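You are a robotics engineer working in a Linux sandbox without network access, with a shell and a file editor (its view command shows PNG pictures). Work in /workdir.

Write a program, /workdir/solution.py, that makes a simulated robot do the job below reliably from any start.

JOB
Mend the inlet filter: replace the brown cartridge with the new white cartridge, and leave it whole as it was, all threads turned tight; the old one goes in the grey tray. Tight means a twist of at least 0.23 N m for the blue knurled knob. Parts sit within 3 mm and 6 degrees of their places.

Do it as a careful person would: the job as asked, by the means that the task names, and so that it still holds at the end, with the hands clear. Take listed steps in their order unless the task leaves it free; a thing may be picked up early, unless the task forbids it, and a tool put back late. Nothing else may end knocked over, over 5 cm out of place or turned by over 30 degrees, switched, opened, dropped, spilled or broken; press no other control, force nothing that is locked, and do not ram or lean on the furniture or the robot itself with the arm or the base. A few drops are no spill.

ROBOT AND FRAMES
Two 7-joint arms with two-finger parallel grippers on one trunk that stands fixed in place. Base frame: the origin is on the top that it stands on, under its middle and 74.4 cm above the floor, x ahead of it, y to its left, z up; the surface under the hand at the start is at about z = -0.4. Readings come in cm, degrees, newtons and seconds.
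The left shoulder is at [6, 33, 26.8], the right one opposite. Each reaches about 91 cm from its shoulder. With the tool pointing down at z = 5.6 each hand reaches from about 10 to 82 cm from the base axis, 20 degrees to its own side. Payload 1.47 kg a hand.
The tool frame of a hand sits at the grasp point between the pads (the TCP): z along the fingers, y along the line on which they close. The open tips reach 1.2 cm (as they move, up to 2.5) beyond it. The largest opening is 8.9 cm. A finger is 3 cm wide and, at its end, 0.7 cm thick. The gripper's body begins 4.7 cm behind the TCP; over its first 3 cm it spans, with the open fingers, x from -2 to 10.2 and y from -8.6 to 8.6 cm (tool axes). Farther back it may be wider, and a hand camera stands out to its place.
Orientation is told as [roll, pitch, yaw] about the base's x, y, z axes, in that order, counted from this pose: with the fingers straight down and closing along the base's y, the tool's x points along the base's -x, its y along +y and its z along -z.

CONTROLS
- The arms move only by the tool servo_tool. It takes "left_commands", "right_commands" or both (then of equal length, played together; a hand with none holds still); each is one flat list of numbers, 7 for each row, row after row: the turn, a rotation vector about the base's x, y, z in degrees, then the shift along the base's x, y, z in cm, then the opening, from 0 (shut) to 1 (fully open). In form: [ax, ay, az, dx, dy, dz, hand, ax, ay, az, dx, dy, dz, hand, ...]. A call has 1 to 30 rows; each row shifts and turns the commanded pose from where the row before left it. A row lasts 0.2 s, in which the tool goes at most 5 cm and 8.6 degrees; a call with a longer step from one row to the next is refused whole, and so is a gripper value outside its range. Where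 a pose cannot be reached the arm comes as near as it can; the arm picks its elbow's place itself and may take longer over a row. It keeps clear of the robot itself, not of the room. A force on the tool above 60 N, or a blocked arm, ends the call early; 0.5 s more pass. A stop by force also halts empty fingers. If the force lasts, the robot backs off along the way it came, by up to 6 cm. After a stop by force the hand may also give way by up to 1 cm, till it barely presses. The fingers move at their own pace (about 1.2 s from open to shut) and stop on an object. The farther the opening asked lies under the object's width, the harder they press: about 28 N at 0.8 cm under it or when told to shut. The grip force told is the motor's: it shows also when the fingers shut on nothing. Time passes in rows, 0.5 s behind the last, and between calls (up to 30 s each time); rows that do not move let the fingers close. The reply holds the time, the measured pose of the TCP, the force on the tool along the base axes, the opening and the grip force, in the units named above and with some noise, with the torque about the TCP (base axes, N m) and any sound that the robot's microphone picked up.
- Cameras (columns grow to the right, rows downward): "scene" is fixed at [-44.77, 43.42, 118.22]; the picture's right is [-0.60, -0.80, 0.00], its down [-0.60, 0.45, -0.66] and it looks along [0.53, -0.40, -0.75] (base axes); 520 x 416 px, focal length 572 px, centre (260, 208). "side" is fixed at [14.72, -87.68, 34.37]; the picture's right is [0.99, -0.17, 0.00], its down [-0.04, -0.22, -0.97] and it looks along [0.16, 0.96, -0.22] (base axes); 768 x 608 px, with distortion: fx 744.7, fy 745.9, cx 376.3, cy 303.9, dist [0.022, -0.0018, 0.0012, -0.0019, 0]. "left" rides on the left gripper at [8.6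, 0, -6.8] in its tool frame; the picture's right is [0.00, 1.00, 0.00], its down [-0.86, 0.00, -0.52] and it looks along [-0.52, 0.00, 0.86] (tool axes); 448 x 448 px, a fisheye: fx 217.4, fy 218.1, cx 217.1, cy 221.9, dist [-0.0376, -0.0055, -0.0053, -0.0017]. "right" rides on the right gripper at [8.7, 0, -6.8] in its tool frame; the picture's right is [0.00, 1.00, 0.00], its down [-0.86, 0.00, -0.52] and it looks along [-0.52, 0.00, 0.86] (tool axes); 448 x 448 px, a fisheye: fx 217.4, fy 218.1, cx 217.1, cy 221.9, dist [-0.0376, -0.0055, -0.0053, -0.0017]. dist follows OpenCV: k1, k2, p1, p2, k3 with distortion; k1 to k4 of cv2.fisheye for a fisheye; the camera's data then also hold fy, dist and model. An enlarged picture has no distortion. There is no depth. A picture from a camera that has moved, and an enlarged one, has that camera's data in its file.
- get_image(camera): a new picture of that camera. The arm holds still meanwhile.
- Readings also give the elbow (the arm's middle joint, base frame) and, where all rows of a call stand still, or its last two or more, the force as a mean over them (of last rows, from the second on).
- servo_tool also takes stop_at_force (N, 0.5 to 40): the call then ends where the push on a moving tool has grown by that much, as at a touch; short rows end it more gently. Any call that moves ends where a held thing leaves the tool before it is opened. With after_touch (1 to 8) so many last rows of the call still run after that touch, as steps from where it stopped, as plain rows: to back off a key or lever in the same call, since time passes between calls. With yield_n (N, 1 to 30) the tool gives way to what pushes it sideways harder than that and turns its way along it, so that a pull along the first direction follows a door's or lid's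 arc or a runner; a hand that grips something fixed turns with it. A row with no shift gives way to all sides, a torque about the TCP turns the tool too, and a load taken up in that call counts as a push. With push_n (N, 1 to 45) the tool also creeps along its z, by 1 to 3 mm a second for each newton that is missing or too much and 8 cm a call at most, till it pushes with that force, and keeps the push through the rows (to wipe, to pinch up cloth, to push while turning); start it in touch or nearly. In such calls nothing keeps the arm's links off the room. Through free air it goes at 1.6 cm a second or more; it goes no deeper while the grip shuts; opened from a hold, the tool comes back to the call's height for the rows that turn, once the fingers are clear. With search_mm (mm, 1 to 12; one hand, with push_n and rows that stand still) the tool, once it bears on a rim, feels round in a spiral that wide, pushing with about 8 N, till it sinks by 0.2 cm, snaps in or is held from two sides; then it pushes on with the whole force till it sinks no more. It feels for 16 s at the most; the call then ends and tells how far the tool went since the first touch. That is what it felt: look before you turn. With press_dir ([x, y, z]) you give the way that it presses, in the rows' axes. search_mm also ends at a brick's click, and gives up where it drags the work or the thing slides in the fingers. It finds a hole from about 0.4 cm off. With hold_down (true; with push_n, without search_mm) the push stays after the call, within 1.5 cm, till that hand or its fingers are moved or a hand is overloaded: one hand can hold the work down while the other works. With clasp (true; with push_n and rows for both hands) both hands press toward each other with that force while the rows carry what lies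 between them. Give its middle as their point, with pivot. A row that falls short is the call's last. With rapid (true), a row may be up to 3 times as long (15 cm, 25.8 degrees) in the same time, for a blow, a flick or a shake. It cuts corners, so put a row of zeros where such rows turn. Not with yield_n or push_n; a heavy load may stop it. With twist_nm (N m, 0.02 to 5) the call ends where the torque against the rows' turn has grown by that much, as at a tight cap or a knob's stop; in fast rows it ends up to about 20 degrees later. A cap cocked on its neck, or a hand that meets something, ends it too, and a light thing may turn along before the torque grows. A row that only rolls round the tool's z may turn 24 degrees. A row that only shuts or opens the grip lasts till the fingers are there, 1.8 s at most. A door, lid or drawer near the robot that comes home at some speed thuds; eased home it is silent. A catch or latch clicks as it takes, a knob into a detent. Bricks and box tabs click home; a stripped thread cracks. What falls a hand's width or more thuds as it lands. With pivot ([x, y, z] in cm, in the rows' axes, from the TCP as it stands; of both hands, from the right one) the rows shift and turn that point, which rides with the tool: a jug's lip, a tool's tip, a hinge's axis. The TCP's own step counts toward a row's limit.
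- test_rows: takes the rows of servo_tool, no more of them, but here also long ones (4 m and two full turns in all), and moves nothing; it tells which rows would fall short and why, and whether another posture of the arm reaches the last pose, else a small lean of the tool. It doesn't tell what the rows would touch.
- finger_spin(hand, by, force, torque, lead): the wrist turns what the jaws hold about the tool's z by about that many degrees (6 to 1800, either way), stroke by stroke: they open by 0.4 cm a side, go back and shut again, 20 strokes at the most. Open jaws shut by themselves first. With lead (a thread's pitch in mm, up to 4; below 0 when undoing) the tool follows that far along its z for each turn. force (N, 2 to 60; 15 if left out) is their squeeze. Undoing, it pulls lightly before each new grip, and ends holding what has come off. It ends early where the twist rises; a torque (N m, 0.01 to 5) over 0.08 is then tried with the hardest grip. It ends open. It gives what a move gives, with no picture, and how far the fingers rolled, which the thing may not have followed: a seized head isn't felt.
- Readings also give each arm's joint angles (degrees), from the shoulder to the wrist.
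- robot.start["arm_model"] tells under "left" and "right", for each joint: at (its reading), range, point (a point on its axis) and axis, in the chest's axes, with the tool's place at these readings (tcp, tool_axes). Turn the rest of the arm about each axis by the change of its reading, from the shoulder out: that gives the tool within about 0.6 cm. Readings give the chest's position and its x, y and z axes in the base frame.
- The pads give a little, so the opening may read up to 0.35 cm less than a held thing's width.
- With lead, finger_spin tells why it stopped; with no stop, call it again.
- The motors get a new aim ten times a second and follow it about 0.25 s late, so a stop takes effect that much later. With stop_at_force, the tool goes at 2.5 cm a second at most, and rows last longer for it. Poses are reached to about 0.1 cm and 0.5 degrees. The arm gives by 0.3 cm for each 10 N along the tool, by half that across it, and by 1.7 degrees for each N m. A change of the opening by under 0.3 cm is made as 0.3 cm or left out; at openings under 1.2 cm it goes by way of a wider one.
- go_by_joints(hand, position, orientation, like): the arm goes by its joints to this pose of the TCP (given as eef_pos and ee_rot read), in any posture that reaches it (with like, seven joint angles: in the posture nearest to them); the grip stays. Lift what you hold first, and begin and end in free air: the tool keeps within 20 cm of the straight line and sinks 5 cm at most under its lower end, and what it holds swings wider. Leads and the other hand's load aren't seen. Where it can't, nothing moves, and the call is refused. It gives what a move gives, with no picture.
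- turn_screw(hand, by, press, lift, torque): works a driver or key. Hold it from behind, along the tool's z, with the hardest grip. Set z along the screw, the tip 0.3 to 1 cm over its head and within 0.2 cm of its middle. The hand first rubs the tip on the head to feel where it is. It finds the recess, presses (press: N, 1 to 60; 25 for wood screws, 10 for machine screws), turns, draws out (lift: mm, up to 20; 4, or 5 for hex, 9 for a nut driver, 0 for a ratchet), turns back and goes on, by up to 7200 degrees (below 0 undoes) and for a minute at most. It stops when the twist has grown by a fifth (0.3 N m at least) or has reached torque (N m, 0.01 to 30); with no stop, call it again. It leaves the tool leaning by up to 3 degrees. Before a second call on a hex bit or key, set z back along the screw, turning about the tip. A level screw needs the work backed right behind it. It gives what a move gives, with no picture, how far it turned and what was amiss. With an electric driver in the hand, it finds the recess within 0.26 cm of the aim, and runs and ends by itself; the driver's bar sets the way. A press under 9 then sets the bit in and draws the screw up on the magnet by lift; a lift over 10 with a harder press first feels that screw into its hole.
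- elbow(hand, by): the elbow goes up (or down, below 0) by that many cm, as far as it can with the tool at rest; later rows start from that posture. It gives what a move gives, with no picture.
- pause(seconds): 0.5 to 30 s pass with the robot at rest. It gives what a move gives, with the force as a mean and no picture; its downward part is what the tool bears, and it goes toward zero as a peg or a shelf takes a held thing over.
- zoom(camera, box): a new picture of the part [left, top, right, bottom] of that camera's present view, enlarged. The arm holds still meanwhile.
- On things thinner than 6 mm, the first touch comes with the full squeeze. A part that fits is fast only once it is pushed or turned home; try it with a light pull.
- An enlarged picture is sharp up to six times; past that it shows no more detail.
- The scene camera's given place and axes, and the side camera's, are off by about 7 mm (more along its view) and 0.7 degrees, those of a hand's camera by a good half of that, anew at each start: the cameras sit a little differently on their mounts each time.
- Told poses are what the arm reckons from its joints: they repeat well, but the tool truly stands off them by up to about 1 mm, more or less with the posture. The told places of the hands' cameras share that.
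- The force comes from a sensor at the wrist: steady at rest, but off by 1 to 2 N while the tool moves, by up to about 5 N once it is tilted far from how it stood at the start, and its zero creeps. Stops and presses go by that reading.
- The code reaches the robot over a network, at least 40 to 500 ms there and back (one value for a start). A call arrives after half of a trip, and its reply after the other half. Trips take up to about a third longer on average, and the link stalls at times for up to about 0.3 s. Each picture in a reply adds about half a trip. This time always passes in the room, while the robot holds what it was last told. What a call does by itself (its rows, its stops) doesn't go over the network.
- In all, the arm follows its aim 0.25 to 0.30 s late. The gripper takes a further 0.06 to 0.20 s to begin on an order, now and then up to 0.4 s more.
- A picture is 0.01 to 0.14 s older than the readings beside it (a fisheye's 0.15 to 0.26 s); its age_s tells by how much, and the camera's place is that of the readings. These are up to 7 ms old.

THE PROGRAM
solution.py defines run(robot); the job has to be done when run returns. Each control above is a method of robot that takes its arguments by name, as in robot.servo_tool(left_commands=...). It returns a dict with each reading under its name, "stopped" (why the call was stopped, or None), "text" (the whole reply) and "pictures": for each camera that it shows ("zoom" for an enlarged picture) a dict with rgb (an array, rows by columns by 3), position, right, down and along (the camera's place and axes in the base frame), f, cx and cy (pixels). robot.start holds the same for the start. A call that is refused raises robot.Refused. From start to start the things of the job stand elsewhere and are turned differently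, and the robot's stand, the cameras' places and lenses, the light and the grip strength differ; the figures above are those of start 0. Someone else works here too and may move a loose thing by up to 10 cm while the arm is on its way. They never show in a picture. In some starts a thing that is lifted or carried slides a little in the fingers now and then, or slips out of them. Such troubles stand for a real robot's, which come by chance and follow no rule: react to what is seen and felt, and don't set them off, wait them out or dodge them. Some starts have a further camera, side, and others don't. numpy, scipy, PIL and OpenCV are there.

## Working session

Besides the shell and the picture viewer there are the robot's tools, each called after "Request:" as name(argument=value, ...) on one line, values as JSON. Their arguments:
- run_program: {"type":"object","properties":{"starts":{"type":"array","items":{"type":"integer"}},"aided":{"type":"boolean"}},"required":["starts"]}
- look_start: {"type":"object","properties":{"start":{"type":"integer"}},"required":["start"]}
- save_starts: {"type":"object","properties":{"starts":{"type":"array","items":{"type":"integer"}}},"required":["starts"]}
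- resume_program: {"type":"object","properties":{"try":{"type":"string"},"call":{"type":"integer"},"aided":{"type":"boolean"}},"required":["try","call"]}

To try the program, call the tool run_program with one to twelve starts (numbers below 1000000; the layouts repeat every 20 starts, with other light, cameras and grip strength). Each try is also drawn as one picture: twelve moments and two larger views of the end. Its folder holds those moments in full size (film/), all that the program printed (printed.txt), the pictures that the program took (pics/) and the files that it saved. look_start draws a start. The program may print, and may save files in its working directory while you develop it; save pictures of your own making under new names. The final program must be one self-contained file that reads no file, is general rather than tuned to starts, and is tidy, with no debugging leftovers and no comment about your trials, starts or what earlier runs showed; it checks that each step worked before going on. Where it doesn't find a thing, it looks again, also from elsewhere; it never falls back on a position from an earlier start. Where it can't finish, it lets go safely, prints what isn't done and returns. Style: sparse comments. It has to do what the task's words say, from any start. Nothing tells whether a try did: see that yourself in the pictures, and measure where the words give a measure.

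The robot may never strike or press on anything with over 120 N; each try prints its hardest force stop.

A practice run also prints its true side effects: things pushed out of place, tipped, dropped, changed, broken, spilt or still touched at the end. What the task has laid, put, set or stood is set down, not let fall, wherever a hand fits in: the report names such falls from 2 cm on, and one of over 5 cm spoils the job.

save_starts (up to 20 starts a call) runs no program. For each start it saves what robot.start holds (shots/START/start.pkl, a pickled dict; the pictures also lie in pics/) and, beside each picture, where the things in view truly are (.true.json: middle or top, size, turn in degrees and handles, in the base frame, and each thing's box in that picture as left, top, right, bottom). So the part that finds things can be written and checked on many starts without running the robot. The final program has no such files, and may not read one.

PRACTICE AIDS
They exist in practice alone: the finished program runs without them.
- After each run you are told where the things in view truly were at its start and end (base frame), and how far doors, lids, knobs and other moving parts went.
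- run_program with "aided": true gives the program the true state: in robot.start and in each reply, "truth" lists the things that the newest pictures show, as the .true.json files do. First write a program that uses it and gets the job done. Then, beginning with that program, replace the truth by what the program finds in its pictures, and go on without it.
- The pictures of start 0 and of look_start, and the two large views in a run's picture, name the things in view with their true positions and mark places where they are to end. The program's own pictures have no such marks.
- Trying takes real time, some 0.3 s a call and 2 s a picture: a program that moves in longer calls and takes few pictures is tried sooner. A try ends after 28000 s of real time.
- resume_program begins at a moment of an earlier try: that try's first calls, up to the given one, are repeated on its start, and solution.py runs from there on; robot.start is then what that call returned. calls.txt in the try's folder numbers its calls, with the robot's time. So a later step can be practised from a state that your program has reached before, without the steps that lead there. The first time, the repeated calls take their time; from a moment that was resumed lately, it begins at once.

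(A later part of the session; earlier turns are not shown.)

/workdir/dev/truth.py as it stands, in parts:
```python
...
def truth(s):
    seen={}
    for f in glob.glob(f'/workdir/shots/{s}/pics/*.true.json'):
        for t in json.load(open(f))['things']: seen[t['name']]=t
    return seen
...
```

View /workdir/dev/m.png

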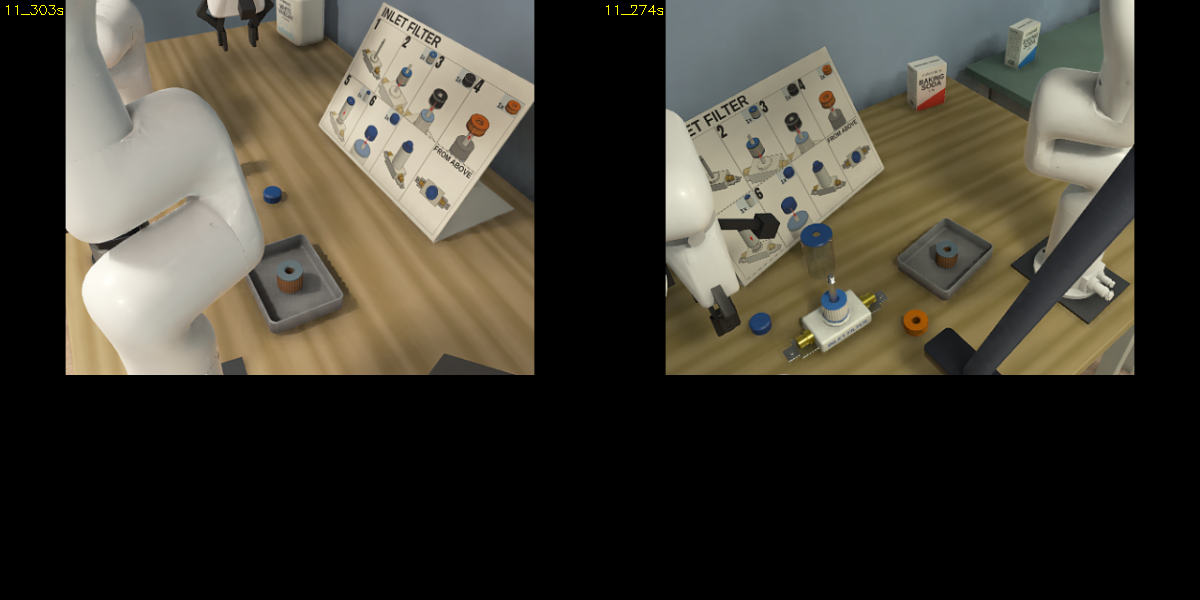

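```bash
cd /workdir && ls -la . src dev runs && cat src/a_head.py src/b_view.py src/d_arm.py
```

```text
.:
total 48
drwxr-xr-x  8 agent agent  4096 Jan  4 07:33 .
drwxr-xr-x 22 root  root   4096 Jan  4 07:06 ..
drwxr-xr-x  2 agent agent  4096 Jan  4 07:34 dev
drwxr-xr-x  2 agent agent  4096 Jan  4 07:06 pics
drwxr-xr-x 24 agent agent  4096 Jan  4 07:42 runs
drwxr-xr-x 22 agent agent  4096 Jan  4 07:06 shots
-rw-r--r--  1 agent agent 13984 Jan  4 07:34 solution.py
drwxr-xr-x  2 agent agent  4096 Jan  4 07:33 src
drwxr-xr-x  3 agent agent  4096 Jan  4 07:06 start0

dev:
total 12796
drwxr-xr-x 2 agent agent    4096 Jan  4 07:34 .
drwxr-xr-x 8 agent agent    4096 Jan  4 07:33 ..
-rw-r--r-- 1 agent agent    5007 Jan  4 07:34 aided1.py
-rw-r--r-- 1 agent agent 3850195 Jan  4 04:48 all_left.png
-rw-r--r-- 1 agent agent 3847247 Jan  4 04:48 all_right.png
-rw-r--r-- 1 agent agent 3886989 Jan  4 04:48 all_scene.png
-rw-r--r-- 1 agent agent    1385 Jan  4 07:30 col.py
-rw-r--r-- 1 agent agent    3639 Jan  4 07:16 lib0.py
-rw-r--r-- 1 agent agent  461485 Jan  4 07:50 m.png
-rw-r--r-- 1 agent agent 1014981 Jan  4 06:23 m2.png
-rw-r--r-- 1 agent agent     573 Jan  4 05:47 mos.py
-rw-r--r-- 1 agent agent    1755 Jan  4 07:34 spy.py
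-rw-r--r-- 1 agent agent     272 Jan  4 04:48 truth.py

runs:
total 96
drwxr-xr-x 24 agent agent 4096 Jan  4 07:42 .
drwxr-xr-x  8 agent agent 4096 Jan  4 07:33 ..
drwxr-xr-x  3 agent agent 4096 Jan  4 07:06 002_start0
drwxr-xr-x  2 agent agent 4096 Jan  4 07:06 003_start0
drwxr-xr-x  2 agent agent 4096 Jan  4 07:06 004_start0
drwxr-xr-x  2 agent agent 4096 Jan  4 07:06 005_start0
drwxr-xr-x  2 agent agent 4096 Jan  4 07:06 006_start0
drwxr-xr-x  4 agent agent 4096 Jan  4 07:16 007_start0
drwxr-xr-x  4 agent agent 4096 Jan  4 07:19 008_start0
drwxr-xr-x  4 agent agent 4096 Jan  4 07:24 009_start0
drwxr-xr-x  4 agent agent 4096 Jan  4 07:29 010_start0
drwxr-xr-x  4 agent agent 4096 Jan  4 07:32 011_start0
drwxr-xr-x  4 agent agent 4096 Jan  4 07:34 013_start16
drwxr-xr-x  4 agent agent 4096 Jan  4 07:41 014_start16
drwxr-xr-x  4 agent agent 4096 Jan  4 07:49 015_start1
drwxr-xr-x  4 agent agent 4096 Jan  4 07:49 015_start12
drwxr-xr-x  4 agent agent 4096 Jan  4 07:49 015_start13
drwxr-xr-x  4 agent agent 4096 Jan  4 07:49 015_start15
drwxr-xr-x  4 agent agent 4096 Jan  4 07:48 015_start17
drwxr-xr-x  4 agent agent 4096 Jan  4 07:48 015_start2
drwxr-xr-x  4 agent agent 4096 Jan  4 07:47 015_start3
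drwxr-xr-x  4 agent agent 4096 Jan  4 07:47 015_start4
drwxr-xr-x  4 agent agent 4096 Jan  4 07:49 015_start6
drwxr-xr-x  4 agent agent 4096 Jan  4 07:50 015_start9

src:
total 24
drwxr-xr-x 2 agent agent 4096 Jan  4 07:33 .
drwxr-xr-x 8 agent agent 4096 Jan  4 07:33 ..
-rw-r--r-- 1 agent agent 1144 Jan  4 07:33 a_head.py
-rw-r--r-- 1 agent agent 1069 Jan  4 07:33 b_view.py
-rw-r--r-- 1 agent agent 5009 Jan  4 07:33 d_arm.py
"""Replaces the cartridge of the inlet filter with one arm and its hand camera. Units: cm, degrees, N."""
from dataclasses import dataclass

import cv2
import numpy as np
from scipy import ndimage
from scipy.optimize import least_squares
from scipy.spatial.transform import Rotation

UP = np.array([0.0, 0.0, 1.0])
TOOL_DOWN = np.diag([-1.0, 1.0, -1.0])
FULL_OPEN = 8.9
TIP = 2.4  # reach of the half-shut fingertips beyond the TCP

# Heights above the table.
ROD_TOP = 13.1
TRAY_RIM = 3.0
TRAY_FLOOR = 0.4
TRAY_HALF = np.array([7.5, 6.0])

PITCH = 0.15


class Fault(Exception):
    """A step did not work."""


class Slipped(Fault):
    """The part is no longer in the fingers."""


def turn(vector):
    return Rotation.from_rotvec(vector, degrees=True).as_matrix()


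def turn_between(start, end):
    return Rotation.from_matrix(end @ start.T).as_rotvec(degrees=True)


def attitude(yaw, lean=0.0):
    """Tool axes for a yaw; a positive lean lowers the hand camera."""
    return turn([0, 0, yaw]) @ turn([0, -lean, 0]) @ TOOL_DOWN


def unit(vector):
    return vector / np.maximum(np.linalg.norm(vector, axis=-1, keepdims=True), 1e-9)


class View:
    """A picture with its camera; mount corrects the told pose (shift and turn in the camera's axes)."""

    def __init__(self, picture, mount=np.zeros(6)):
        self.picture = picture
        self.rgb = picture["rgb"]
        self.f = picture["f"]
        told = np.array([picture["right"], picture["down"], picture["along"]], float).T
        self.place = picture["position"] + told @ mount[:3]
        self.axes = told @ turn(mount[3:])

    def project(self, points):
        picture = self.picture
        local = (points - self.place) @ self.axes
        if picture.get("model") == "fisheye":
            radius = np.maximum(np.hypot(local[..., 0], local[..., 1]), 1e-9)
            angle = np.minimum(np.arctan2(radius, local[..., 2]), 1.3)
            scale = angle * np.polyval([*picture["dist"][::-1], 1.0], angle ** 2) / radius
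        else:
            scale = 1 / np.maximum(local[..., 2], 1e-3)
        focal = [self.f, picture.get("fy", self.f)]
        return local[..., :2] * scale[..., None] * focal + [picture["cx"], picture["cy"]]


class Arm:
    """Keeps track of one hand's commanded pose: place, unwrapped yaw, lean and opening."""

    def __init__(self, robot, side):
        self.robot, self.side = robot, side
        self.sign = 1 if side == "left" else -1
        self.reply = robot.start
        self.mount = np.zeros(6)
        self.yaw = self.lean = 0.0
        self.opening = FULL_OPEN
        self.adopt()

    def reading(self, name):
        return np.array(self.reply[f"{self.side}_{name}"], float)

    @property
    def place(self):
        return self.reading("eef_pos")

    @property
    def axes(self):
        return Rotation.from_euler("xyz", self.reading("ee_rot"), degrees=True).as_matrix() @ TOOL_DOWN

    def adopt(self):
        """Takes the measured pose as the commanded one."""
        self.aim, self.aim_axes = self.place, self.axes
        across = self.aim_axes[:, 1]
        yaw = np.degrees(np.arctan2(-across[0], across[1]))
        self.yaw += (yaw - self.yaw + 180) % 360 - 180
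        self.lean = np.degrees(np.arcsin(-self.aim_axes[2, 0]))

    def rows(self, poses):
        rows, place, axes = [], self.aim, self.aim_axes
        for goal, yaw, lean, opening in poses:
            goal_axes = attitude(yaw, lean)
            rows += [*turn_between(axes, goal_axes), *(goal - place), min(opening / FULL_OPEN, 1.0)]
            place, axes = goal, goal_axes
        return {f"{self.side}_commands": [float(v) for v in rows]}

    def play(self, poses, **options):
        """Goes through the poses; returns why the call stopped, or None."""
        for first in range(0, len(poses), 30):
            batch, start = poses[first:first + 30], self.aim
            self.reply = self.robot.servo_tool(**self.rows(batch), **options)
            why = self.reply["stopped"]
            goal, yaw, lean, self.opening = batch[-1]
            if not why and "out of reach" not in self.reply["text"]:
                self.aim, self.aim_axes, self.yaw, self.lean = goal, attitude(yaw, lean), yaw, lean
                continue
            if why and "row's line" in why and abs(yaw - self.yaw) + abs(lean - self.lean) < 0.5:
                way = unit(goal - start)
                self.aim = start + way * ((self.place - start) @ way)
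                return why
            self.yaw = (self.yaw + yaw) / 2
            self.adopt()
            if why and "left the tool" in why:
                raise Slipped("the part left the fingers")
            if why and ("row's line" in why or "torque grew" in why):
                return why
            raise Fault(why or "a pose was out of reach")
        return None

    def line(self, place=None, yaw=None, lean=None, opening=None, step=4.0, start=None):
        start = start or (self.aim, self.yaw, self.lean, self.opening)
        end = [old if new is None else new for old, new in zip(start, (place, yaw, lean, opening))]
        shift = np.asarray(end[0], float) - start[0]
        swing = np.hypot(end[1] - start[1], end[2] - start[2])
        pure_roll = np.linalg.norm(shift[:2]) < 0.05 and abs(shift[2]) < 0.2 and abs(start[2]) + abs(end[2]) < 0.1
        count = int(max(1, np.ceil(np.linalg.norm(shift) / step), np.ceil(swing / (20 if pure_roll else 7.5))))
        return [(start[0] + shift * t, start[1] + (end[1] - start[1]) * t, start[2] + (end[2] - start[2]) * t, end[3])
                for t in np.arange(1, count + 1) / count]

    def move(self, place=None, yaw=None, lean=None, opening=None, step=4.0):
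        poses = self.line(place, yaw, lean, opening, step)
        self.play(poses + poses[-1:])

    def feel(self, place, force, step=0.25):
        """Moves slowly; tells whether a touch ended the move."""
        return bool(self.play(self.line(place, step=step), stop_at_force=force))

    def fingers(self, opening):
        self.play([(self.aim, self.yaw, self.lean, opening)] * 3)

    def reaches(self, poses):
        stride = -(-len(poses) // 29)
        return "every row" in self.robot.test_rows(**self.rows(poses[::stride] + poses[-1:]))["text"]

    def grips(self, width, slack=0.45):
        return abs(self.reading("width") - width) < slack and self.reading("finger_force") > 5

    def look(self):
        return View(self.robot.get_image(camera=self.side)["pictures"][self.side], self.mount)

    def close_up(self, centre, radius):
        """An enlarged picture of the ball round a point."""
        start = self.robot.start
        view = View(start["pictures"][self.side], self.mount)
        then = Rotation.from_euler("xyz", start[f"{self.side}_ee_rot"], degrees=True).as_matrix() @ TOOL_DOWN
        point = start[f"{self.side}_eef_pos"] + then @ self.axes.T @ (centre - self.place)
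        half = view.f * radius / np.linalg.norm(point - view.place)
        middle = np.clip(view.project(point), half, np.array(view.rgb.shape[1::-1]) - half)
        box = [int(v) for v in (*(middle - half), *(middle + half))]
        return View(self.robot.zoom(camera=self.side, box=box)["pictures"]["zoom"], self.mount)
```

```bash
cd /workdir && cat dev/spy.py dev/aided1.py dev/truth.py dev/mos.py; nproc; free -g
```

```text
class Spy:
    """development only: logs calls, keeps truth"""
    def __init__(s,r):
        s.read=None; s.r=r; s.start=r.start; s.Refused=r.Refused; s.truth={}; s.n=0; s.up(r.start); s.log=open('calls.log','w'); s.k=0
        for c in ('left','right'):
            if c in r.start.get('pictures',{}): s.keep(c,r.start['pictures'][c])
    def up(s,r):
        for t in r.get('truth',[]): s.truth[t['name']]=t
    def keep(s,c,p):
        import pickle
        q=dict(p); q['rgb']=cv2.imencode('.png',p['rgb'])[1]; q['truth']=dict(s.truth); q['read']=getattr(s,'read',None)
        pickle.dump(q,open('p%03d_%s.pkl'%(s.n,c),'wb'))
    def __getattr__(s,name):
        def call(**kw):
            r=getattr(s.r,name)(**kw); s.n+=1; s.up(r)
            h='right' if 'right_commands' in kw else 'left'
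            o={k:(len(v)//7 if k.endswith('commands') else v) for k,v in kw.items()}
            if h+'_eef_pos' in r:
                s.read={k:v for k,v in r.items() if k.startswith('left_')}
                ex={k:v for k,v in r.items() if not k.startswith(('left_','right_','chest','truth','text','pictures','time','stopped')) and 'allow a turn' not in k}
                print(s.n,name,*o.values(),'t',r['time'],r[h+'_eef_pos'],r[h+'_ee_rot'],'F',r[h+'_ft_force'],'T',r[h+'_torque'],'w',r[h+'_width'],r[h+'_finger_force'],'E',np.round(r[h+'_elbow']),'J7',r[h+'_joint angles'][6],(r['stopped'] or '')[:75],ex or '',file=s.log,flush=True)
            else: print(s.n,name,o,r['text'][:110] if name=='test_rows' else '',file=s.log,flush=True)
            for c,p in r.get('pictures',{}).items(): s.keep(c,p)
            return r
        return call


import builtins
_notes=open('notes.log','w')
def note(*a): builtins.print(*a,file=_notes,flush=True)


P={'knob':('blue knurled knob',1.8,1.8,12.1,1.5),'bowl':('clear filter bowl',2.85,9.3,2.8,2.4),'orange':('orange softener ring',2.1,1.7,9.5,1.5),
   'black':('black carbon ring',2.1,2.4,7.1,2.1),'old':('brown cartridge',2.1,3.6,3.5,0.9),'new':('white cartridge',2.1,3.6,3.5,0.9)}
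def run(robot):
    robot=Spy(robot); T=robot.truth
    A=Arm(robot,'left'); B=Arm(robot,'right')
    for H in (A,B): H.move(np.array([*H.aim[:2],41.]))
    B.reply=robot.go_by_joints(hand='right',position=[20,-66,42],orientation=[0,0,-150],like=[-67,-20,0,110,0,90,-90])
    A.reply=robot.go_by_joints(hand='left',position=[34,16,40],orientation=[0,0,60],like=[30,-25,0,115,0,90,-90]); A.adopt(); note(A.reply['left_joint angles'],A.reply['right_joint angles'])
    x,y,_=T['blue knurled knob']['centre']; z0=T['white cartridge']['foot_top_z'][0]; F=np.array([x,y,z0])
    for q in ((40,30,34,30),(42,-12,34,0),(27,0,34,0)): A.move(np.array(q[:3],float),q[3]); A.look()
    top=T['blue knurled knob']['foot_top_z'][1]-z0
    for yaw,lean,h in ((90,0,21),(90,-18,21),(190,0,21),(10,0,18)):
        A.move(F+UP*h,yaw,lean); A.close_up(F+UP*12.1,4)
    A.move(F+UP*(top+0.9),opening=4.8,step=1.5)
    sh,op=2.7,4.8
    for i in range(22):
        A.fingers(sh); p=A.aim+UP*PITCH*180/360; A.play(A.line(p,190))
        if not A.feel(p+UP*0.8,4,0.1): break
        A.play([(p,190,0,sh),(p,190,0,op)]+A.line(p,10,opening=op,start=(p,190,0,op)))
    note('strokes',i+1)
    def state(k,tag):
        t=T[P[k][0]]; c=np.array(t['centre']); note('  ##',k,tag,'inhand',np.round(A.axes.T@(c-A.place),2),'tilt',t['tilt'],'at',t['centre'],'w',A.reading('width'),'t',A.reply['time'])
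        return c
    def zoom_held(k,tag):
        _,r,h,seat,d=P[k]; A.close_up(A.place-UP*(TIP-d+min(h,3.6 if k!='bowl' else 1)/2),r+1.6); return state(k,tag)
    L=T['leaflet']; a=np.radians(L['yaw']); lu=np.array([np.cos(a),np.sin(a)]); lv=np.array([-lu[1],lu[0]])
    used=[]
    def spot(k):
        best=None
        for X in np.arange(16,48,1.):
            for Y in np.arange(-25,50,1.):
                q=np.array([X,Y]); cam=q-[0,9]; d=q-L['centre'][:2]
                if abs(d@lu)<28 and abs(d@lv)<15: continue
                if np.linalg.norm(q-[6,33])<22 or np.linalg.norm(q-[6,-33])<24 or np.linalg.norm(cam)<12: continue
                if np.linalg.norm(q-T['scrap']['top'][:2])<(18 if k=='bowl' else 14): continue
                if abs(X-x)<7 and abs(Y-y)<16 or (-8<Y-y<17 and abs(X-x)<8) or np.hypot(X-x,Y-y)<13: continue
                W=np.array(T['white cartridge']['centre'][:2])
                if np.linalg.norm(q-W)<(16 if k=='bowl' else 9): continue
                if any(np.linalg.norm(q-u)<(13 if 'bowl' in (k,n) else 8.5) or (n=='bowl' and np.linalg.norm(cam-u)<8) for n,u in used): continue
                c=np.hypot(X-x,Y-y)
                if best is None or c<best[0]: best=(c,q)
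        used.append((k,best[1])); return np.array([*best[1],z0])
    def park(k,where=None):
        _,r,h,seat,d=P[k]; g=h-d+TIP
        A.move(F+UP*(g+15.5),step=2); A.move(yaw=90); zoom_held(k,'lifted')
        s=spot(k) if where is None else where
        yaw=next(w for w in (90,120,60,150,30) if A.reaches([(s+UP*(g+15.5),w,0,6),(s+UP*g,w,0,6)]))
        A.move(s+UP*(g+15.5),yaw); A.move(s+UP*(g+2.5)); A.look(); state(k,'carried')
        A.feel(s+UP*(g-1),3); A.fingers(2*r+1.5); A.move(s+UP*(g+4)); A.look(); state(k,'parked'); A.move(s+UP*20)
    park('knob')
    for k in ('bowl','orange','black','old'):
        _,r,h,seat,d=P[k]; g=h-d+TIP
        A.move(F+UP*20,90,opening=2*r+1.8); A.move(F+UP*(seat+g+4)); A.close_up(F+UP*(seat+h-0.5),r+1.6); state(k,'hover')
        A.feel(F+UP*(seat+g),5,0.5); A.fingers(2*r-0.9); A.feel(F+UP*(13.5+g),12,0.5)
        park(k,np.array(T['scrap']['top']) if k=='old' else None)
    for k in ('new','black','orange','bowl','knob'):
        n,r,h,seat,d=P[k]; g=h-d+TIP
        for i in range(3):
            s=np.array([*T[n]['centre'][:2],z0])
            def ok(w):
                pts=np.array([[0,8,0],[0,-8,0],[6,0,0],[9,0,0],[0,4,0],[0,-4,0]])@attitude(w).T+s
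                return np.linalg.norm((pts-F)[:,:2],axis=1).min()>5.5 and A.reaches([(s+UP*20,w,0,6),(s+UP*g,w,0,6)])
            yaw=next(w for w in (90,120,60,150,30,180,0) if ok(w))
            A.move(s+UP*20,yaw,opening=2*r+1.8); A.look(); A.move(s+UP*(g+4)); A.look(); c=state(k,'hover')
            if np.linalg.norm((c-s)[:2])<0.15: break
            note('MOVED',k,s,c); A.move(s+UP*20)
        A.close_up(s+UP*(h-0.8),r+1.6)
        A.feel(s+UP*g,4,0.5); A.fingers(2*r-0.9); zoom_held(k,'gripped')
        A.move(s+UP*(g+15.5)); A.move(F+UP*(g+15.5),190 if k=='knob' else 90); c=zoom_held(k,'over rod')
        off=A.aim-(c-UP*h/2)
        if k=='knob': break
        A.move(F+UP*13.6+off); A.feel(F+UP*(seat-0.3)+off,10,0.4); note('   seat err',round(A.place[2]-(F+UP*seat+off)[2],2))
        A.fingers(2*r+1.5); A.move(F+UP*(seat+g+4)); A.close_up(F+UP*(seat+h-0.5),r+1.6); state(k,'seated'); A.move(F+UP*20)
import json,glob,pickle
def truth(s):
    seen={}
    for f in glob.glob(f'/workdir/shots/{s}/pics/*.true.json'):
        for t in json.load(open(f))['things']: seen[t['name']]=t
    return seen
def start(s): return pickle.load(open(f'/workdir/shots/{s}/start.pkl','rb'))
import sys,cv2,numpy as np
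out,cols,size=sys.argv[1],int(sys.argv[2]),int(sys.argv[3]); fs=sys.argv[4:]
ims=[]
for f in fs:
    im=cv2.imread(f); s=size/max(im.shape[:2]); im=cv2.resize(im,None,fx=s,fy=s,interpolation=cv2.INTER_AREA if s<1 else cv2.INTER_CUBIC)
    c=np.zeros((size,size,3),np.uint8); c[:im.shape[0],:im.shape[1]]=im[:size,:size]
    cv2.putText(c,f.split('/')[-1][:-4],(3,14),0,0.45,(0,255,255),1); ims.append(c)
while len(ims)%cols: ims.append(np.zeros_like(ims[0]))
cv2.imwrite(out,np.vstack([np.hstack(ims[i:i+cols]) for i in range(0,len(ims),cols)]))
2
               total        used        free      shared  buff/cache   available
Mem:               3           0           3           0           0           3
Swap:              0           0           0
```

```bash
cd /workdir && ls runs/015_start1 runs/015_start1/film | head -120; cat runs/015_start1/notes.log; du -sh runs; df -h /workdir
```

```text
runs/015_start1:
calls.log
calls.txt
film
film.png
notes.log
p000_left.pkl
p000_right.pkl
p006_left.pkl
p008_left.pkl
p010_left.pkl
p012_zoom.pkl
p014_zoom.pkl
p016_zoom.pkl
p018_zoom.pkl
p069_zoom.pkl
p073_left.pkl
p077_left.pkl
p081_zoom.pkl
p087_zoom.pkl
p091_left.pkl
p095_left.pkl
p099_zoom.pkl
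p105_zoom.pkl
p109_left.pkl
p113_left.pkl
p117_zoom.pkl
p123_zoom.pkl
p127_left.pkl
p131_left.pkl
p135_zoom.pkl
p141_zoom.pkl
p145_left.pkl
p149_left.pkl
p153_left.pkl
p155_left.pkl
p156_zoom.pkl
p159_zoom.pkl
p162_zoom.pkl
p167_zoom.pkl
p171_left.pkl
p173_left.pkl
p174_zoom.pkl
p177_zoom.pkl
p180_zoom.pkl
p185_zoom.pkl
p189_left.pkl
p191_left.pkl
p192_zoom.pkl
p195_zoom.pkl
p198_zoom.pkl
p203_zoom.pkl
p207_left.pkl
p209_left.pkl
p210_zoom.pkl
p213_zoom.pkl
p216_zoom.pkl
p221_zoom.pkl
p225_left.pkl
p227_left.pkl
p228_zoom.pkl
p231_zoom.pkl
p234_zoom.pkl
pics
printed.txt
solution.py

runs/015_start1/film:
00_0s.png
01_25s.png
02_43s.png
03_68s.png
04_91s.png
05_109s.png
06_138s.png
07_167s.png
08_212s.png
09_266s.png
10_312s.png
11_364s.png
[32.0, -27.2, -0.6, 114.4, -0.1, 92.7, -88.5] [-60.7, -20.5, -4.8, 105.6, -1.6, 94.8, -95.4]
strokes 12
  ## knob lifted inhand [-0.14 -0.03  1.86] tilt 0 at [19.2, 5.9, 15.9] w 3.59 t 140.9
  ## knob carried inhand [-0.04 -0.01  1.81] tilt 0 at [32.0, 3.0, 2.9] w 3.59 t 144.7
  ## knob parked inhand [-0.16 -0.09  5.82] tilt 0 at [32.0, 3.1, 0.4] w 5.11 t 150.8
  ## bowl hover inhand [ 0.01 -0.06  8.66] tilt 0 at [19.2, 5.8, 6.9] w 7.51 t 155.6
  ## bowl lifted inhand [-0.03  0.03  4.58] tilt 0 at [19.1, 5.8, 19.8] w 5.62 t 167.8
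  ## bowl carried inhand [-0.01 -0.06  4.57] tilt 0 at [28.0, 16.0, 6.8] w 5.62 t 171.6
  ## bowl parked inhand [-0.05 -0.03  8.75] tilt 0 at [28.0, 16.0, 4.1] w 7.22 t 178.0
  ## orange hover inhand [-0.02 -0.06  5.83] tilt 0 at [19.2, 5.8, 9.8] w 5.99 t 182.3
  ## orange lifted inhand [-0.03  0.    1.78] tilt 0 at [19.2, 5.8, 15.8] w 4.14 t 192.1
  ## orange carried inhand [-0.01  0.04  1.8 ] tilt 0 at [17.9, -11.0, 2.8] w 4.11 t 196.1
  ## orange parked inhand [ 0.1  -0.05  5.76] tilt 0 at [18.0, -11.1, 0.3] w 5.74 t 202.3
  ## black hover inhand [-0.02 -0.08  5.49] tilt 0 at [19.2, 5.8, 7.8] w 6.03 t 207.4
  ## black lifted inhand [-0.08  0.06  1.53] tilt 0 at [19.1, 5.9, 16.1] w 4.14 t 217.3
  ## black carried inhand [-0.03  0.05  1.47] tilt 0 at [38.9, 8.0, 3.1] w 4.11 t 221.5
  ## black parked inhand [-0.02 -0.05  5.5 ] tilt 0 at [39.0, 8.0, 0.7] w 5.74 t 227.7
  ## old hover inhand [ 0.01 -0.08  7.32] tilt 0 at [19.2, 5.8, 4.8] w 6.03 t 232.8
  ## old lifted inhand [-0.    0.04  3.27] tilt 0 at [19.1, 5.8, 16.9] w 4.14 t 244.3
  ## old carried inhand [ 0.08 -0.03  3.31] tilt 0 at [31.5, -17.1, 4.3] w 4.14 t 248.6
  ## old parked inhand [0.05 0.02 7.33] tilt 0 at [31.5, -17.1, 1.7] w 5.7 t 255.1
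  ## new hover inhand [-0.04 -0.05  7.25] tilt 0 at [7.3, -7.4, 1.3] w 5.96 t 261.0
  ## new gripped inhand [-0.09  0.02  3.24] tilt 0 at [7.3, -7.4, 1.3] w 4.11 t 265.7
  ## new over rod inhand [-0.1   0.07  3.26] tilt 0 at [19.1, 5.9, 16.8] w 4.11 t 269.5
   seat err -0.07
  ## new seated inhand [ 0.08 -0.13  7.36] tilt 0 at [19.3, 5.7, 4.8] w 5.7 t 280.1
  ## black hover inhand [0.01 0.01 5.54] tilt 0 at [39.0, 8.0, 0.7] w 5.99 t 285.5
  ## black gripped inhand [-0.04 -0.01  1.5 ] tilt 0 at [39.0, 8.0, 0.7] w 4.11 t 290.2
  ## black over rod inhand [-0.12  0.08  1.46] tilt 0 at [19.1, 5.9, 16.3] w 4.11 t 294.2
   seat err 0.1
  ## black seated inhand [ 0.09 -0.11  5.51] tilt 0 at [19.3, 5.7, 7.8] w 5.74 t 303.3
  ## orange hover inhand [-0.04 -0.05  5.74] tilt 0 at [18.0, -11.1, 0.3] w 6.03 t 308.8
  ## orange gripped inhand [-0.02 -0.01  1.82] tilt 0 at [18.0, -11.1, 0.3] w 4.11 t 313.6
  ## orange over rod inhand [0.   0.01 1.73] tilt 0 at [19.1, 5.8, 15.9] w 4.11 t 317.4
   seat err 0.05
  ## orange seated inhand [ 0.05 -0.13  5.88] tilt 0 at [19.3, 5.7, 9.8] w 5.74 t 325.0
  ## bowl hover inhand [-0.03 -0.12  8.72] tilt 0 at [28.0, 16.0, 4.1] w 7.51 t 329.7
  ## bowl gripped inhand [-0.03 -0.03  4.75] tilt 0 at [28.0, 16.0, 4.1] w 5.62 t 334.3
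  ## bowl over rod inhand [-0.09  0.01  4.69] tilt 0 at [19.1, 5.8, 19.6] w 5.59 t 338.0
   seat err 0.01
  ## bowl seated inhand [ 0.06 -0.01  8.75] tilt 0 at [19.2, 5.7, 6.9] w 7.22 t 348.7
  ## knob hover inhand [-0.03 -0.05  5.82] tilt 0 at [32.0, 3.1, 0.4] w 5.44 t 353.8
  ## knob gripped inhand [-0.04 -0.03  1.79] tilt 0 at [32.0, 3.1, 0.4] w 3.59 t 358.4
  ## knob over rod inhand [-0.12  0.03  1.77] tilt 0 at [19.1, 5.7, 15.9] w 3.59 t 364.1
397M	runs
Filesystem      Size  Used Avail Use% Mounted on
/dev/vda        252G  1.9G   80G   3% /
```

View /workdir/start0/pics/000_scene.png

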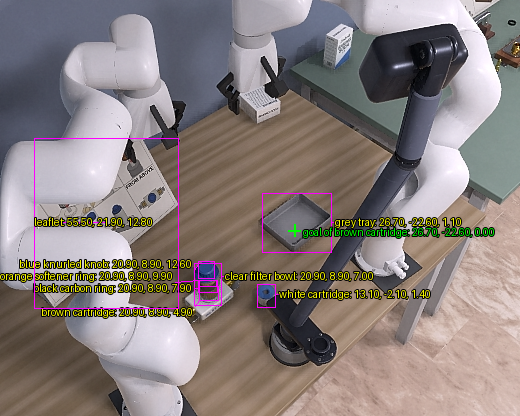

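```bash
cd /workdir && cat > dev/data.py <<'EOF'
import pickle,glob,cv2,numpy as np,os
def load(f):
    p=pickle.load(open(f,'rb')); p['rgb']=cv2.imdecode(p['rgb'],1); p['file']=f
    for k in ('position','right','down','along'): p[k]=np.array(p[k],float)
    return p
def files(run,kind='*'): return sorted(glob.glob(f'/workdir/runs/{run}/p*_{kind}.pkl'))
RUNS=['014_start16']+['015_start%d'%s for s in (1,2,3,4,6,9,12,13,15,17)]
def mosaic(ims,cols,size,out='/workdir/dev/m.png',names=None):
    o=[]
    for i,im in enumerate(ims):
        if im.ndim==2: im=np.dstack([im]*3)
        im=np.clip(im,0,255).astype(np.uint8)
        s=size/max(im.shape[:2]); im=cv2.resize(im,None,fx=s,fy=s,interpolation=cv2.INTER_AREA if s<1 else cv2.INTER_LINEAR)
        c=np.zeros((size,size,3),np.uint8); c[:im.shape[0],:im.shape[1]]=im[:size,:size]
        if names: cv2.putText(c,str(names[i]),(3,14),0,0.45,(255,255,0),1)
        o.append(c)
    while len(o)%cols: o.append(np.zeros_like(o[0]))
    cv2.imwrite(out,np.vstack([np.hstack(o[i:i+cols]) for i in range(0,len(o),cols)])[:,:,::-1])
EOF
cd dev && python -c "
from data import *
fs=files('015_start1')
ps=[load(f) for f in fs[:20]]
mosaic([p['rgb'] for p in ps],5,360,names=[os.path.basename(f) for f in fs])
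print({k:v for k,v in ps[5].items() if k not in('rgb',)})
"
```

```text
{'position': array([19.22, -2.92, 27.11]), 'right': array([-1.    ,  0.0046,  0.0016]), 'down': array([0.0047, 0.8522, 0.5232]), 'along': array([ 0.0009,  0.5232, -0.8522]), 'f': 947.3, 'cx': 224.2, 'cy': 270.4, 'age_s': 0.197, 'truth': {'white cartridge': {'name': 'white cartridge', 'centre': [7.3, -7.4, 1.3], 'size': [4.2, 4.2, 3.6], 'yaw': -131.0, 'tilt': 0, 'foot_top_z': [-0.5, 3.1]}, 'black carbon ring': {'name': 'black carbon ring', 'centre': [19.2, 5.8, 7.8], 'size': [4.2, 4.2, 2.4], 'yaw': -84.0, 'tilt': 0, 'foot_top_z': [6.6, 9.0]}, 'orange softener ring': {'name': 'orange softener ring', 'centre': [19.2, 5.8, 9.8], 'size': [4.2, 4.2, 1.7], 'yaw': -84.0, 'tilt': 0, 'foot_top_z': [9.0, 10.7]}, 'clear filter bowl': {'name': 'clear filter bowl', 'centre': [19.2, 5.8, 6.9], 'size': [5.7, 5.7, 9.3], 'yaw': -84.0, 'tilt': 0, 'foot_top_z': [2.3, 11.6]}, 'blue knurled knob': {'name': 'blue knurled knob', 'centre': [19.2, 5.8, 12.5], 'size': [3.6, 3.6, 1.8], 'yaw': -84.0, 'tilt': 0, 'foot_top_z': [11.6, 13.4]}, 'brown cartridge': {'name': 'brown cartridge', 'centre': [19.2, 5.8, 4.8], 'size': [4.2, 4.2, 3.6], 'yaw': -84.0, 'tilt': 0, 'foot_top_z': [3.0, 6.6]}, 'scrap': {'name': 'scrap', 'top': [31.5, -17.0, -0.1], 'size': [14.4, 11.4], 'yaw': 159.0}, 'leaflet': {'name': 'leaflet', 'centre': [58.2, -1.3, 12.8], 'size': [42.0, 19.3, 26.5], 'yaw': -84.0, 'tilt': 0, 'foot_top_z': [-0.5, 26.0]}, 'grey tray': {'name': 'grey tray', 'centre': [31.5, -17.0, 1.0], 'size': [15.0, 12.0, 3.0], 'yaw': 159.0, 'tilt': 0, 'foot_top_z': [-0.5, 2.5]}}, 'read': {'left_eef_pos': [19.19, 5.78, 20.47], 'left_ee_rot': [0.2, -0.3, 89.7], 'left_ft_force': [0.2, -0.1, 0.2], 'left_torque': [0.01, 0.04, 0.01], 'left_width': 8.88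, 'left_finger_force': 0.1, 'left_joint angles': [42.7, -33.9, 19.4, 149.7, 11.9, 63.6, -36.7], 'left_elbow': [-4.21, 39.99, 53.89]}, 'file': '/workdir/runs/015_start1/p012_zoom.pkl'}
```

View /workdir/dev/m.png

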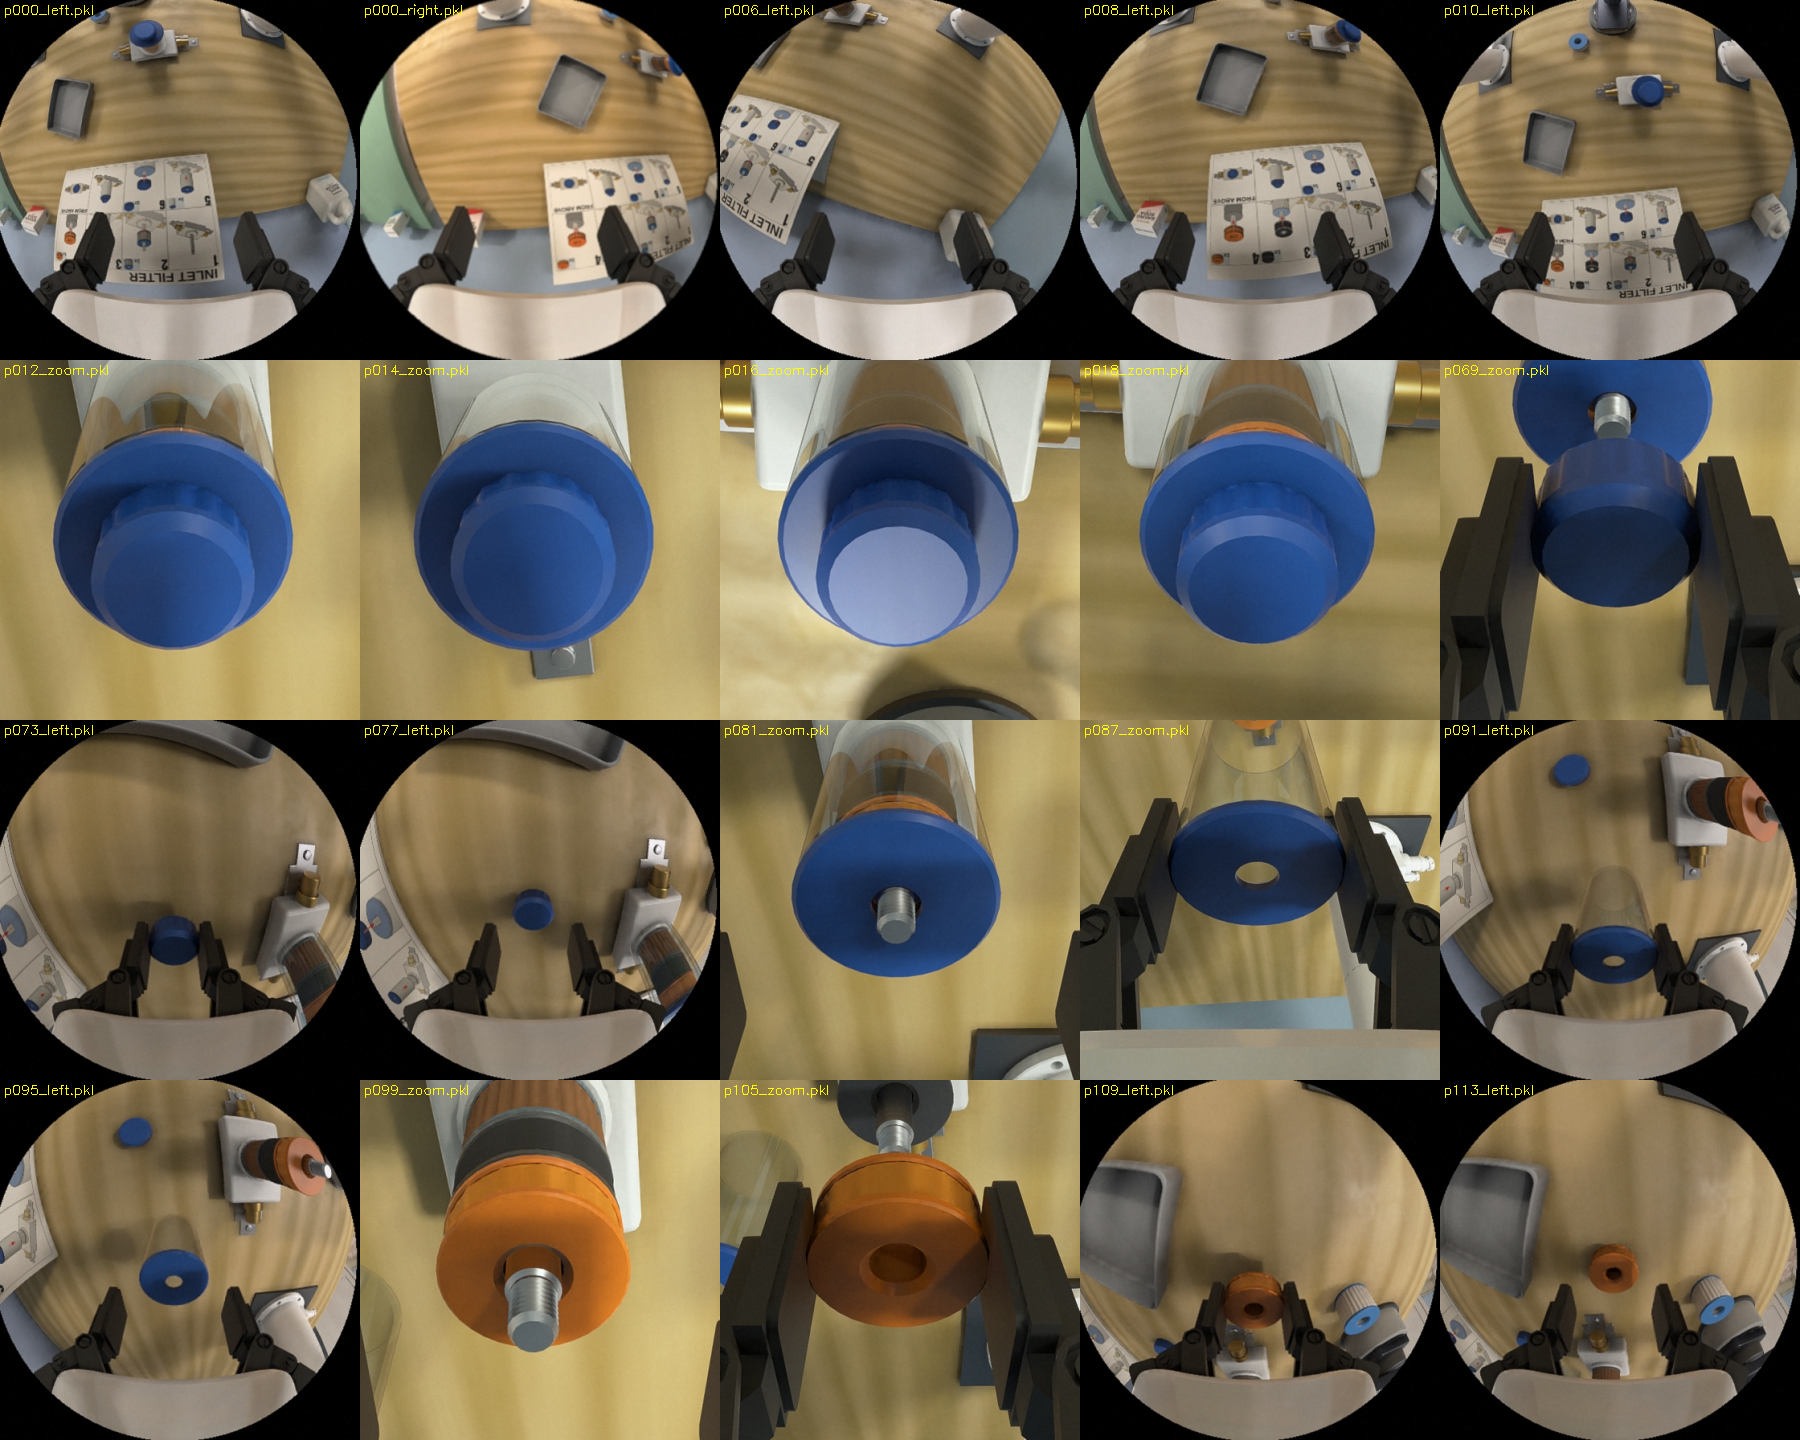

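```bash
cd /workdir/dev && python - <<'EOF'
from truth import *
import numpy as np
for s in range(20):
    T=truth(s); z0=T['leaflet']['foot_top_z'][0]
    print(s,[round(T[n]['foot_top_z'][0]-z0,1) for n in ('brown cartridge','black carbon ring','orange softener ring','blue knurled knob')],'F',T['blue knurled knob']['centre'][:2],'W',T['white cartridge']['centre'][:2],'T',T['grey tray']['centre'][:2],T['grey tray']['yaw'],'L',T['leaflet']['centre'][:2],T['leaflet']['yaw'],z0)
EOF
tail -8 /workdir/runs/015_start3/calls.log; cat /workdir/runs/015_start3/printed.txt | tail -5
```

```text
0 [3.5, 7.1, 9.5, 12.1] F [20.9, 8.9] W [13.1, -2.1] T [26.7, -22.6] -83.0 L [55.5, 21.9] -76.0 -0.4
1 [3.5, 7.1, 9.5, 12.1] F [19.2, 5.8] W [7.3, -7.4] T [31.5, -17.0] 159.0 L [58.2, -1.3] -84.0 -0.5
2 [3.5, 7.1, 9.5, 12.4] F [15.5, 14.6] W [13.5, -2.9] T [19.4, -17.3] -87.0 L [41.0, 24.6] -106.0 -0.5
3 [3.5, 7.1, 9.5, 12.3] F [19.2, 14.9] W [36.5, 10.7] T [24.3, -16.7] -85.0 L [57.7, 6.0] -82.0 -0.2
4 [3.5, 7.1, 9.5, 12.1] F [19.8, 10.2] W [33.9, 11.6] T [19.0, -21.8] -95.0 L [53.1, -0.6] -91.0 -0.9
5 [3.5, 7.1, 9.5, 12.2] F [24.4, 18.4] W [27.3, 2.7] T [24.1, -13.7] -94.0 L [49.3, 12.7] -97.0 -0.2
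6 [3.5, 7.1, 9.5, 12.1] F [23.8, 12.1] W [11.1, 16.8] T [26.3, -19.9] -89.0 L [53.9, 8.9] -75.0 -0.1
199 get_image {'camera': 'left'} 
200 servo_tool 3 t 296.7 [28.09, 25.02, 13.17] [-0.1, 0.0, 90.1] F [-0.2, 0.1, 0.0] T [-0.01, -0.04, 0.01] w 7.53 0.0 E [-9. 39. 52.] J7 -68.3  
201 get_image {'camera': 'left'} 
202 zoom {'camera': 'left', 'box': [151, 176, 285, 310]} 
203 servo_tool 8 4 t 299.2 [28.2, 25.0, 9.07] [-0.1, 0.0, 90.0] F [-0.1, -0.1, 0.0] T [0.02, -0.01, 0.01] w 7.53 0.2 E [-6. 38. 54.] J7 -68.2  
204 servo_tool 3 t 301.1 [28.19, 25.0, 9.08] [-0.1, 0.0, 90.0] F [-0.2, 0.2, 0.0] T [-0.02, -0.04, 0.01] w 5.69 27.4 E [-6. 38. 54.] J7 -68.2  
205 zoom {'camera': 'left', 'box': [132, 208, 304, 380]} 
206 servo_tool 5 t 302.6 [28.1, 24.97, 24.61] [-0.2, 0.0, 90.0] F [0.3, 0.1, -0.4] T [-0.02, 0.04, 0.0] w 4.84 0.3 E [-12.  40.  49.] J7 -68.7 stopped in row 5 (left hand): the held thing left the tool; the commanded p 
    self.play(poses + poses[-1:])
    ~~~~~~~~~^^^^^^^^^^^^^^^^^^^^
  File "solution.py", line 129, in play
    raise Slipped("the part left the fingers")
<run_path>.Slipped: the part left the fingersTraceback (most recent call last):
  File "<stdin>", line 5, in <module>
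KeyError: 'grey tray'
```

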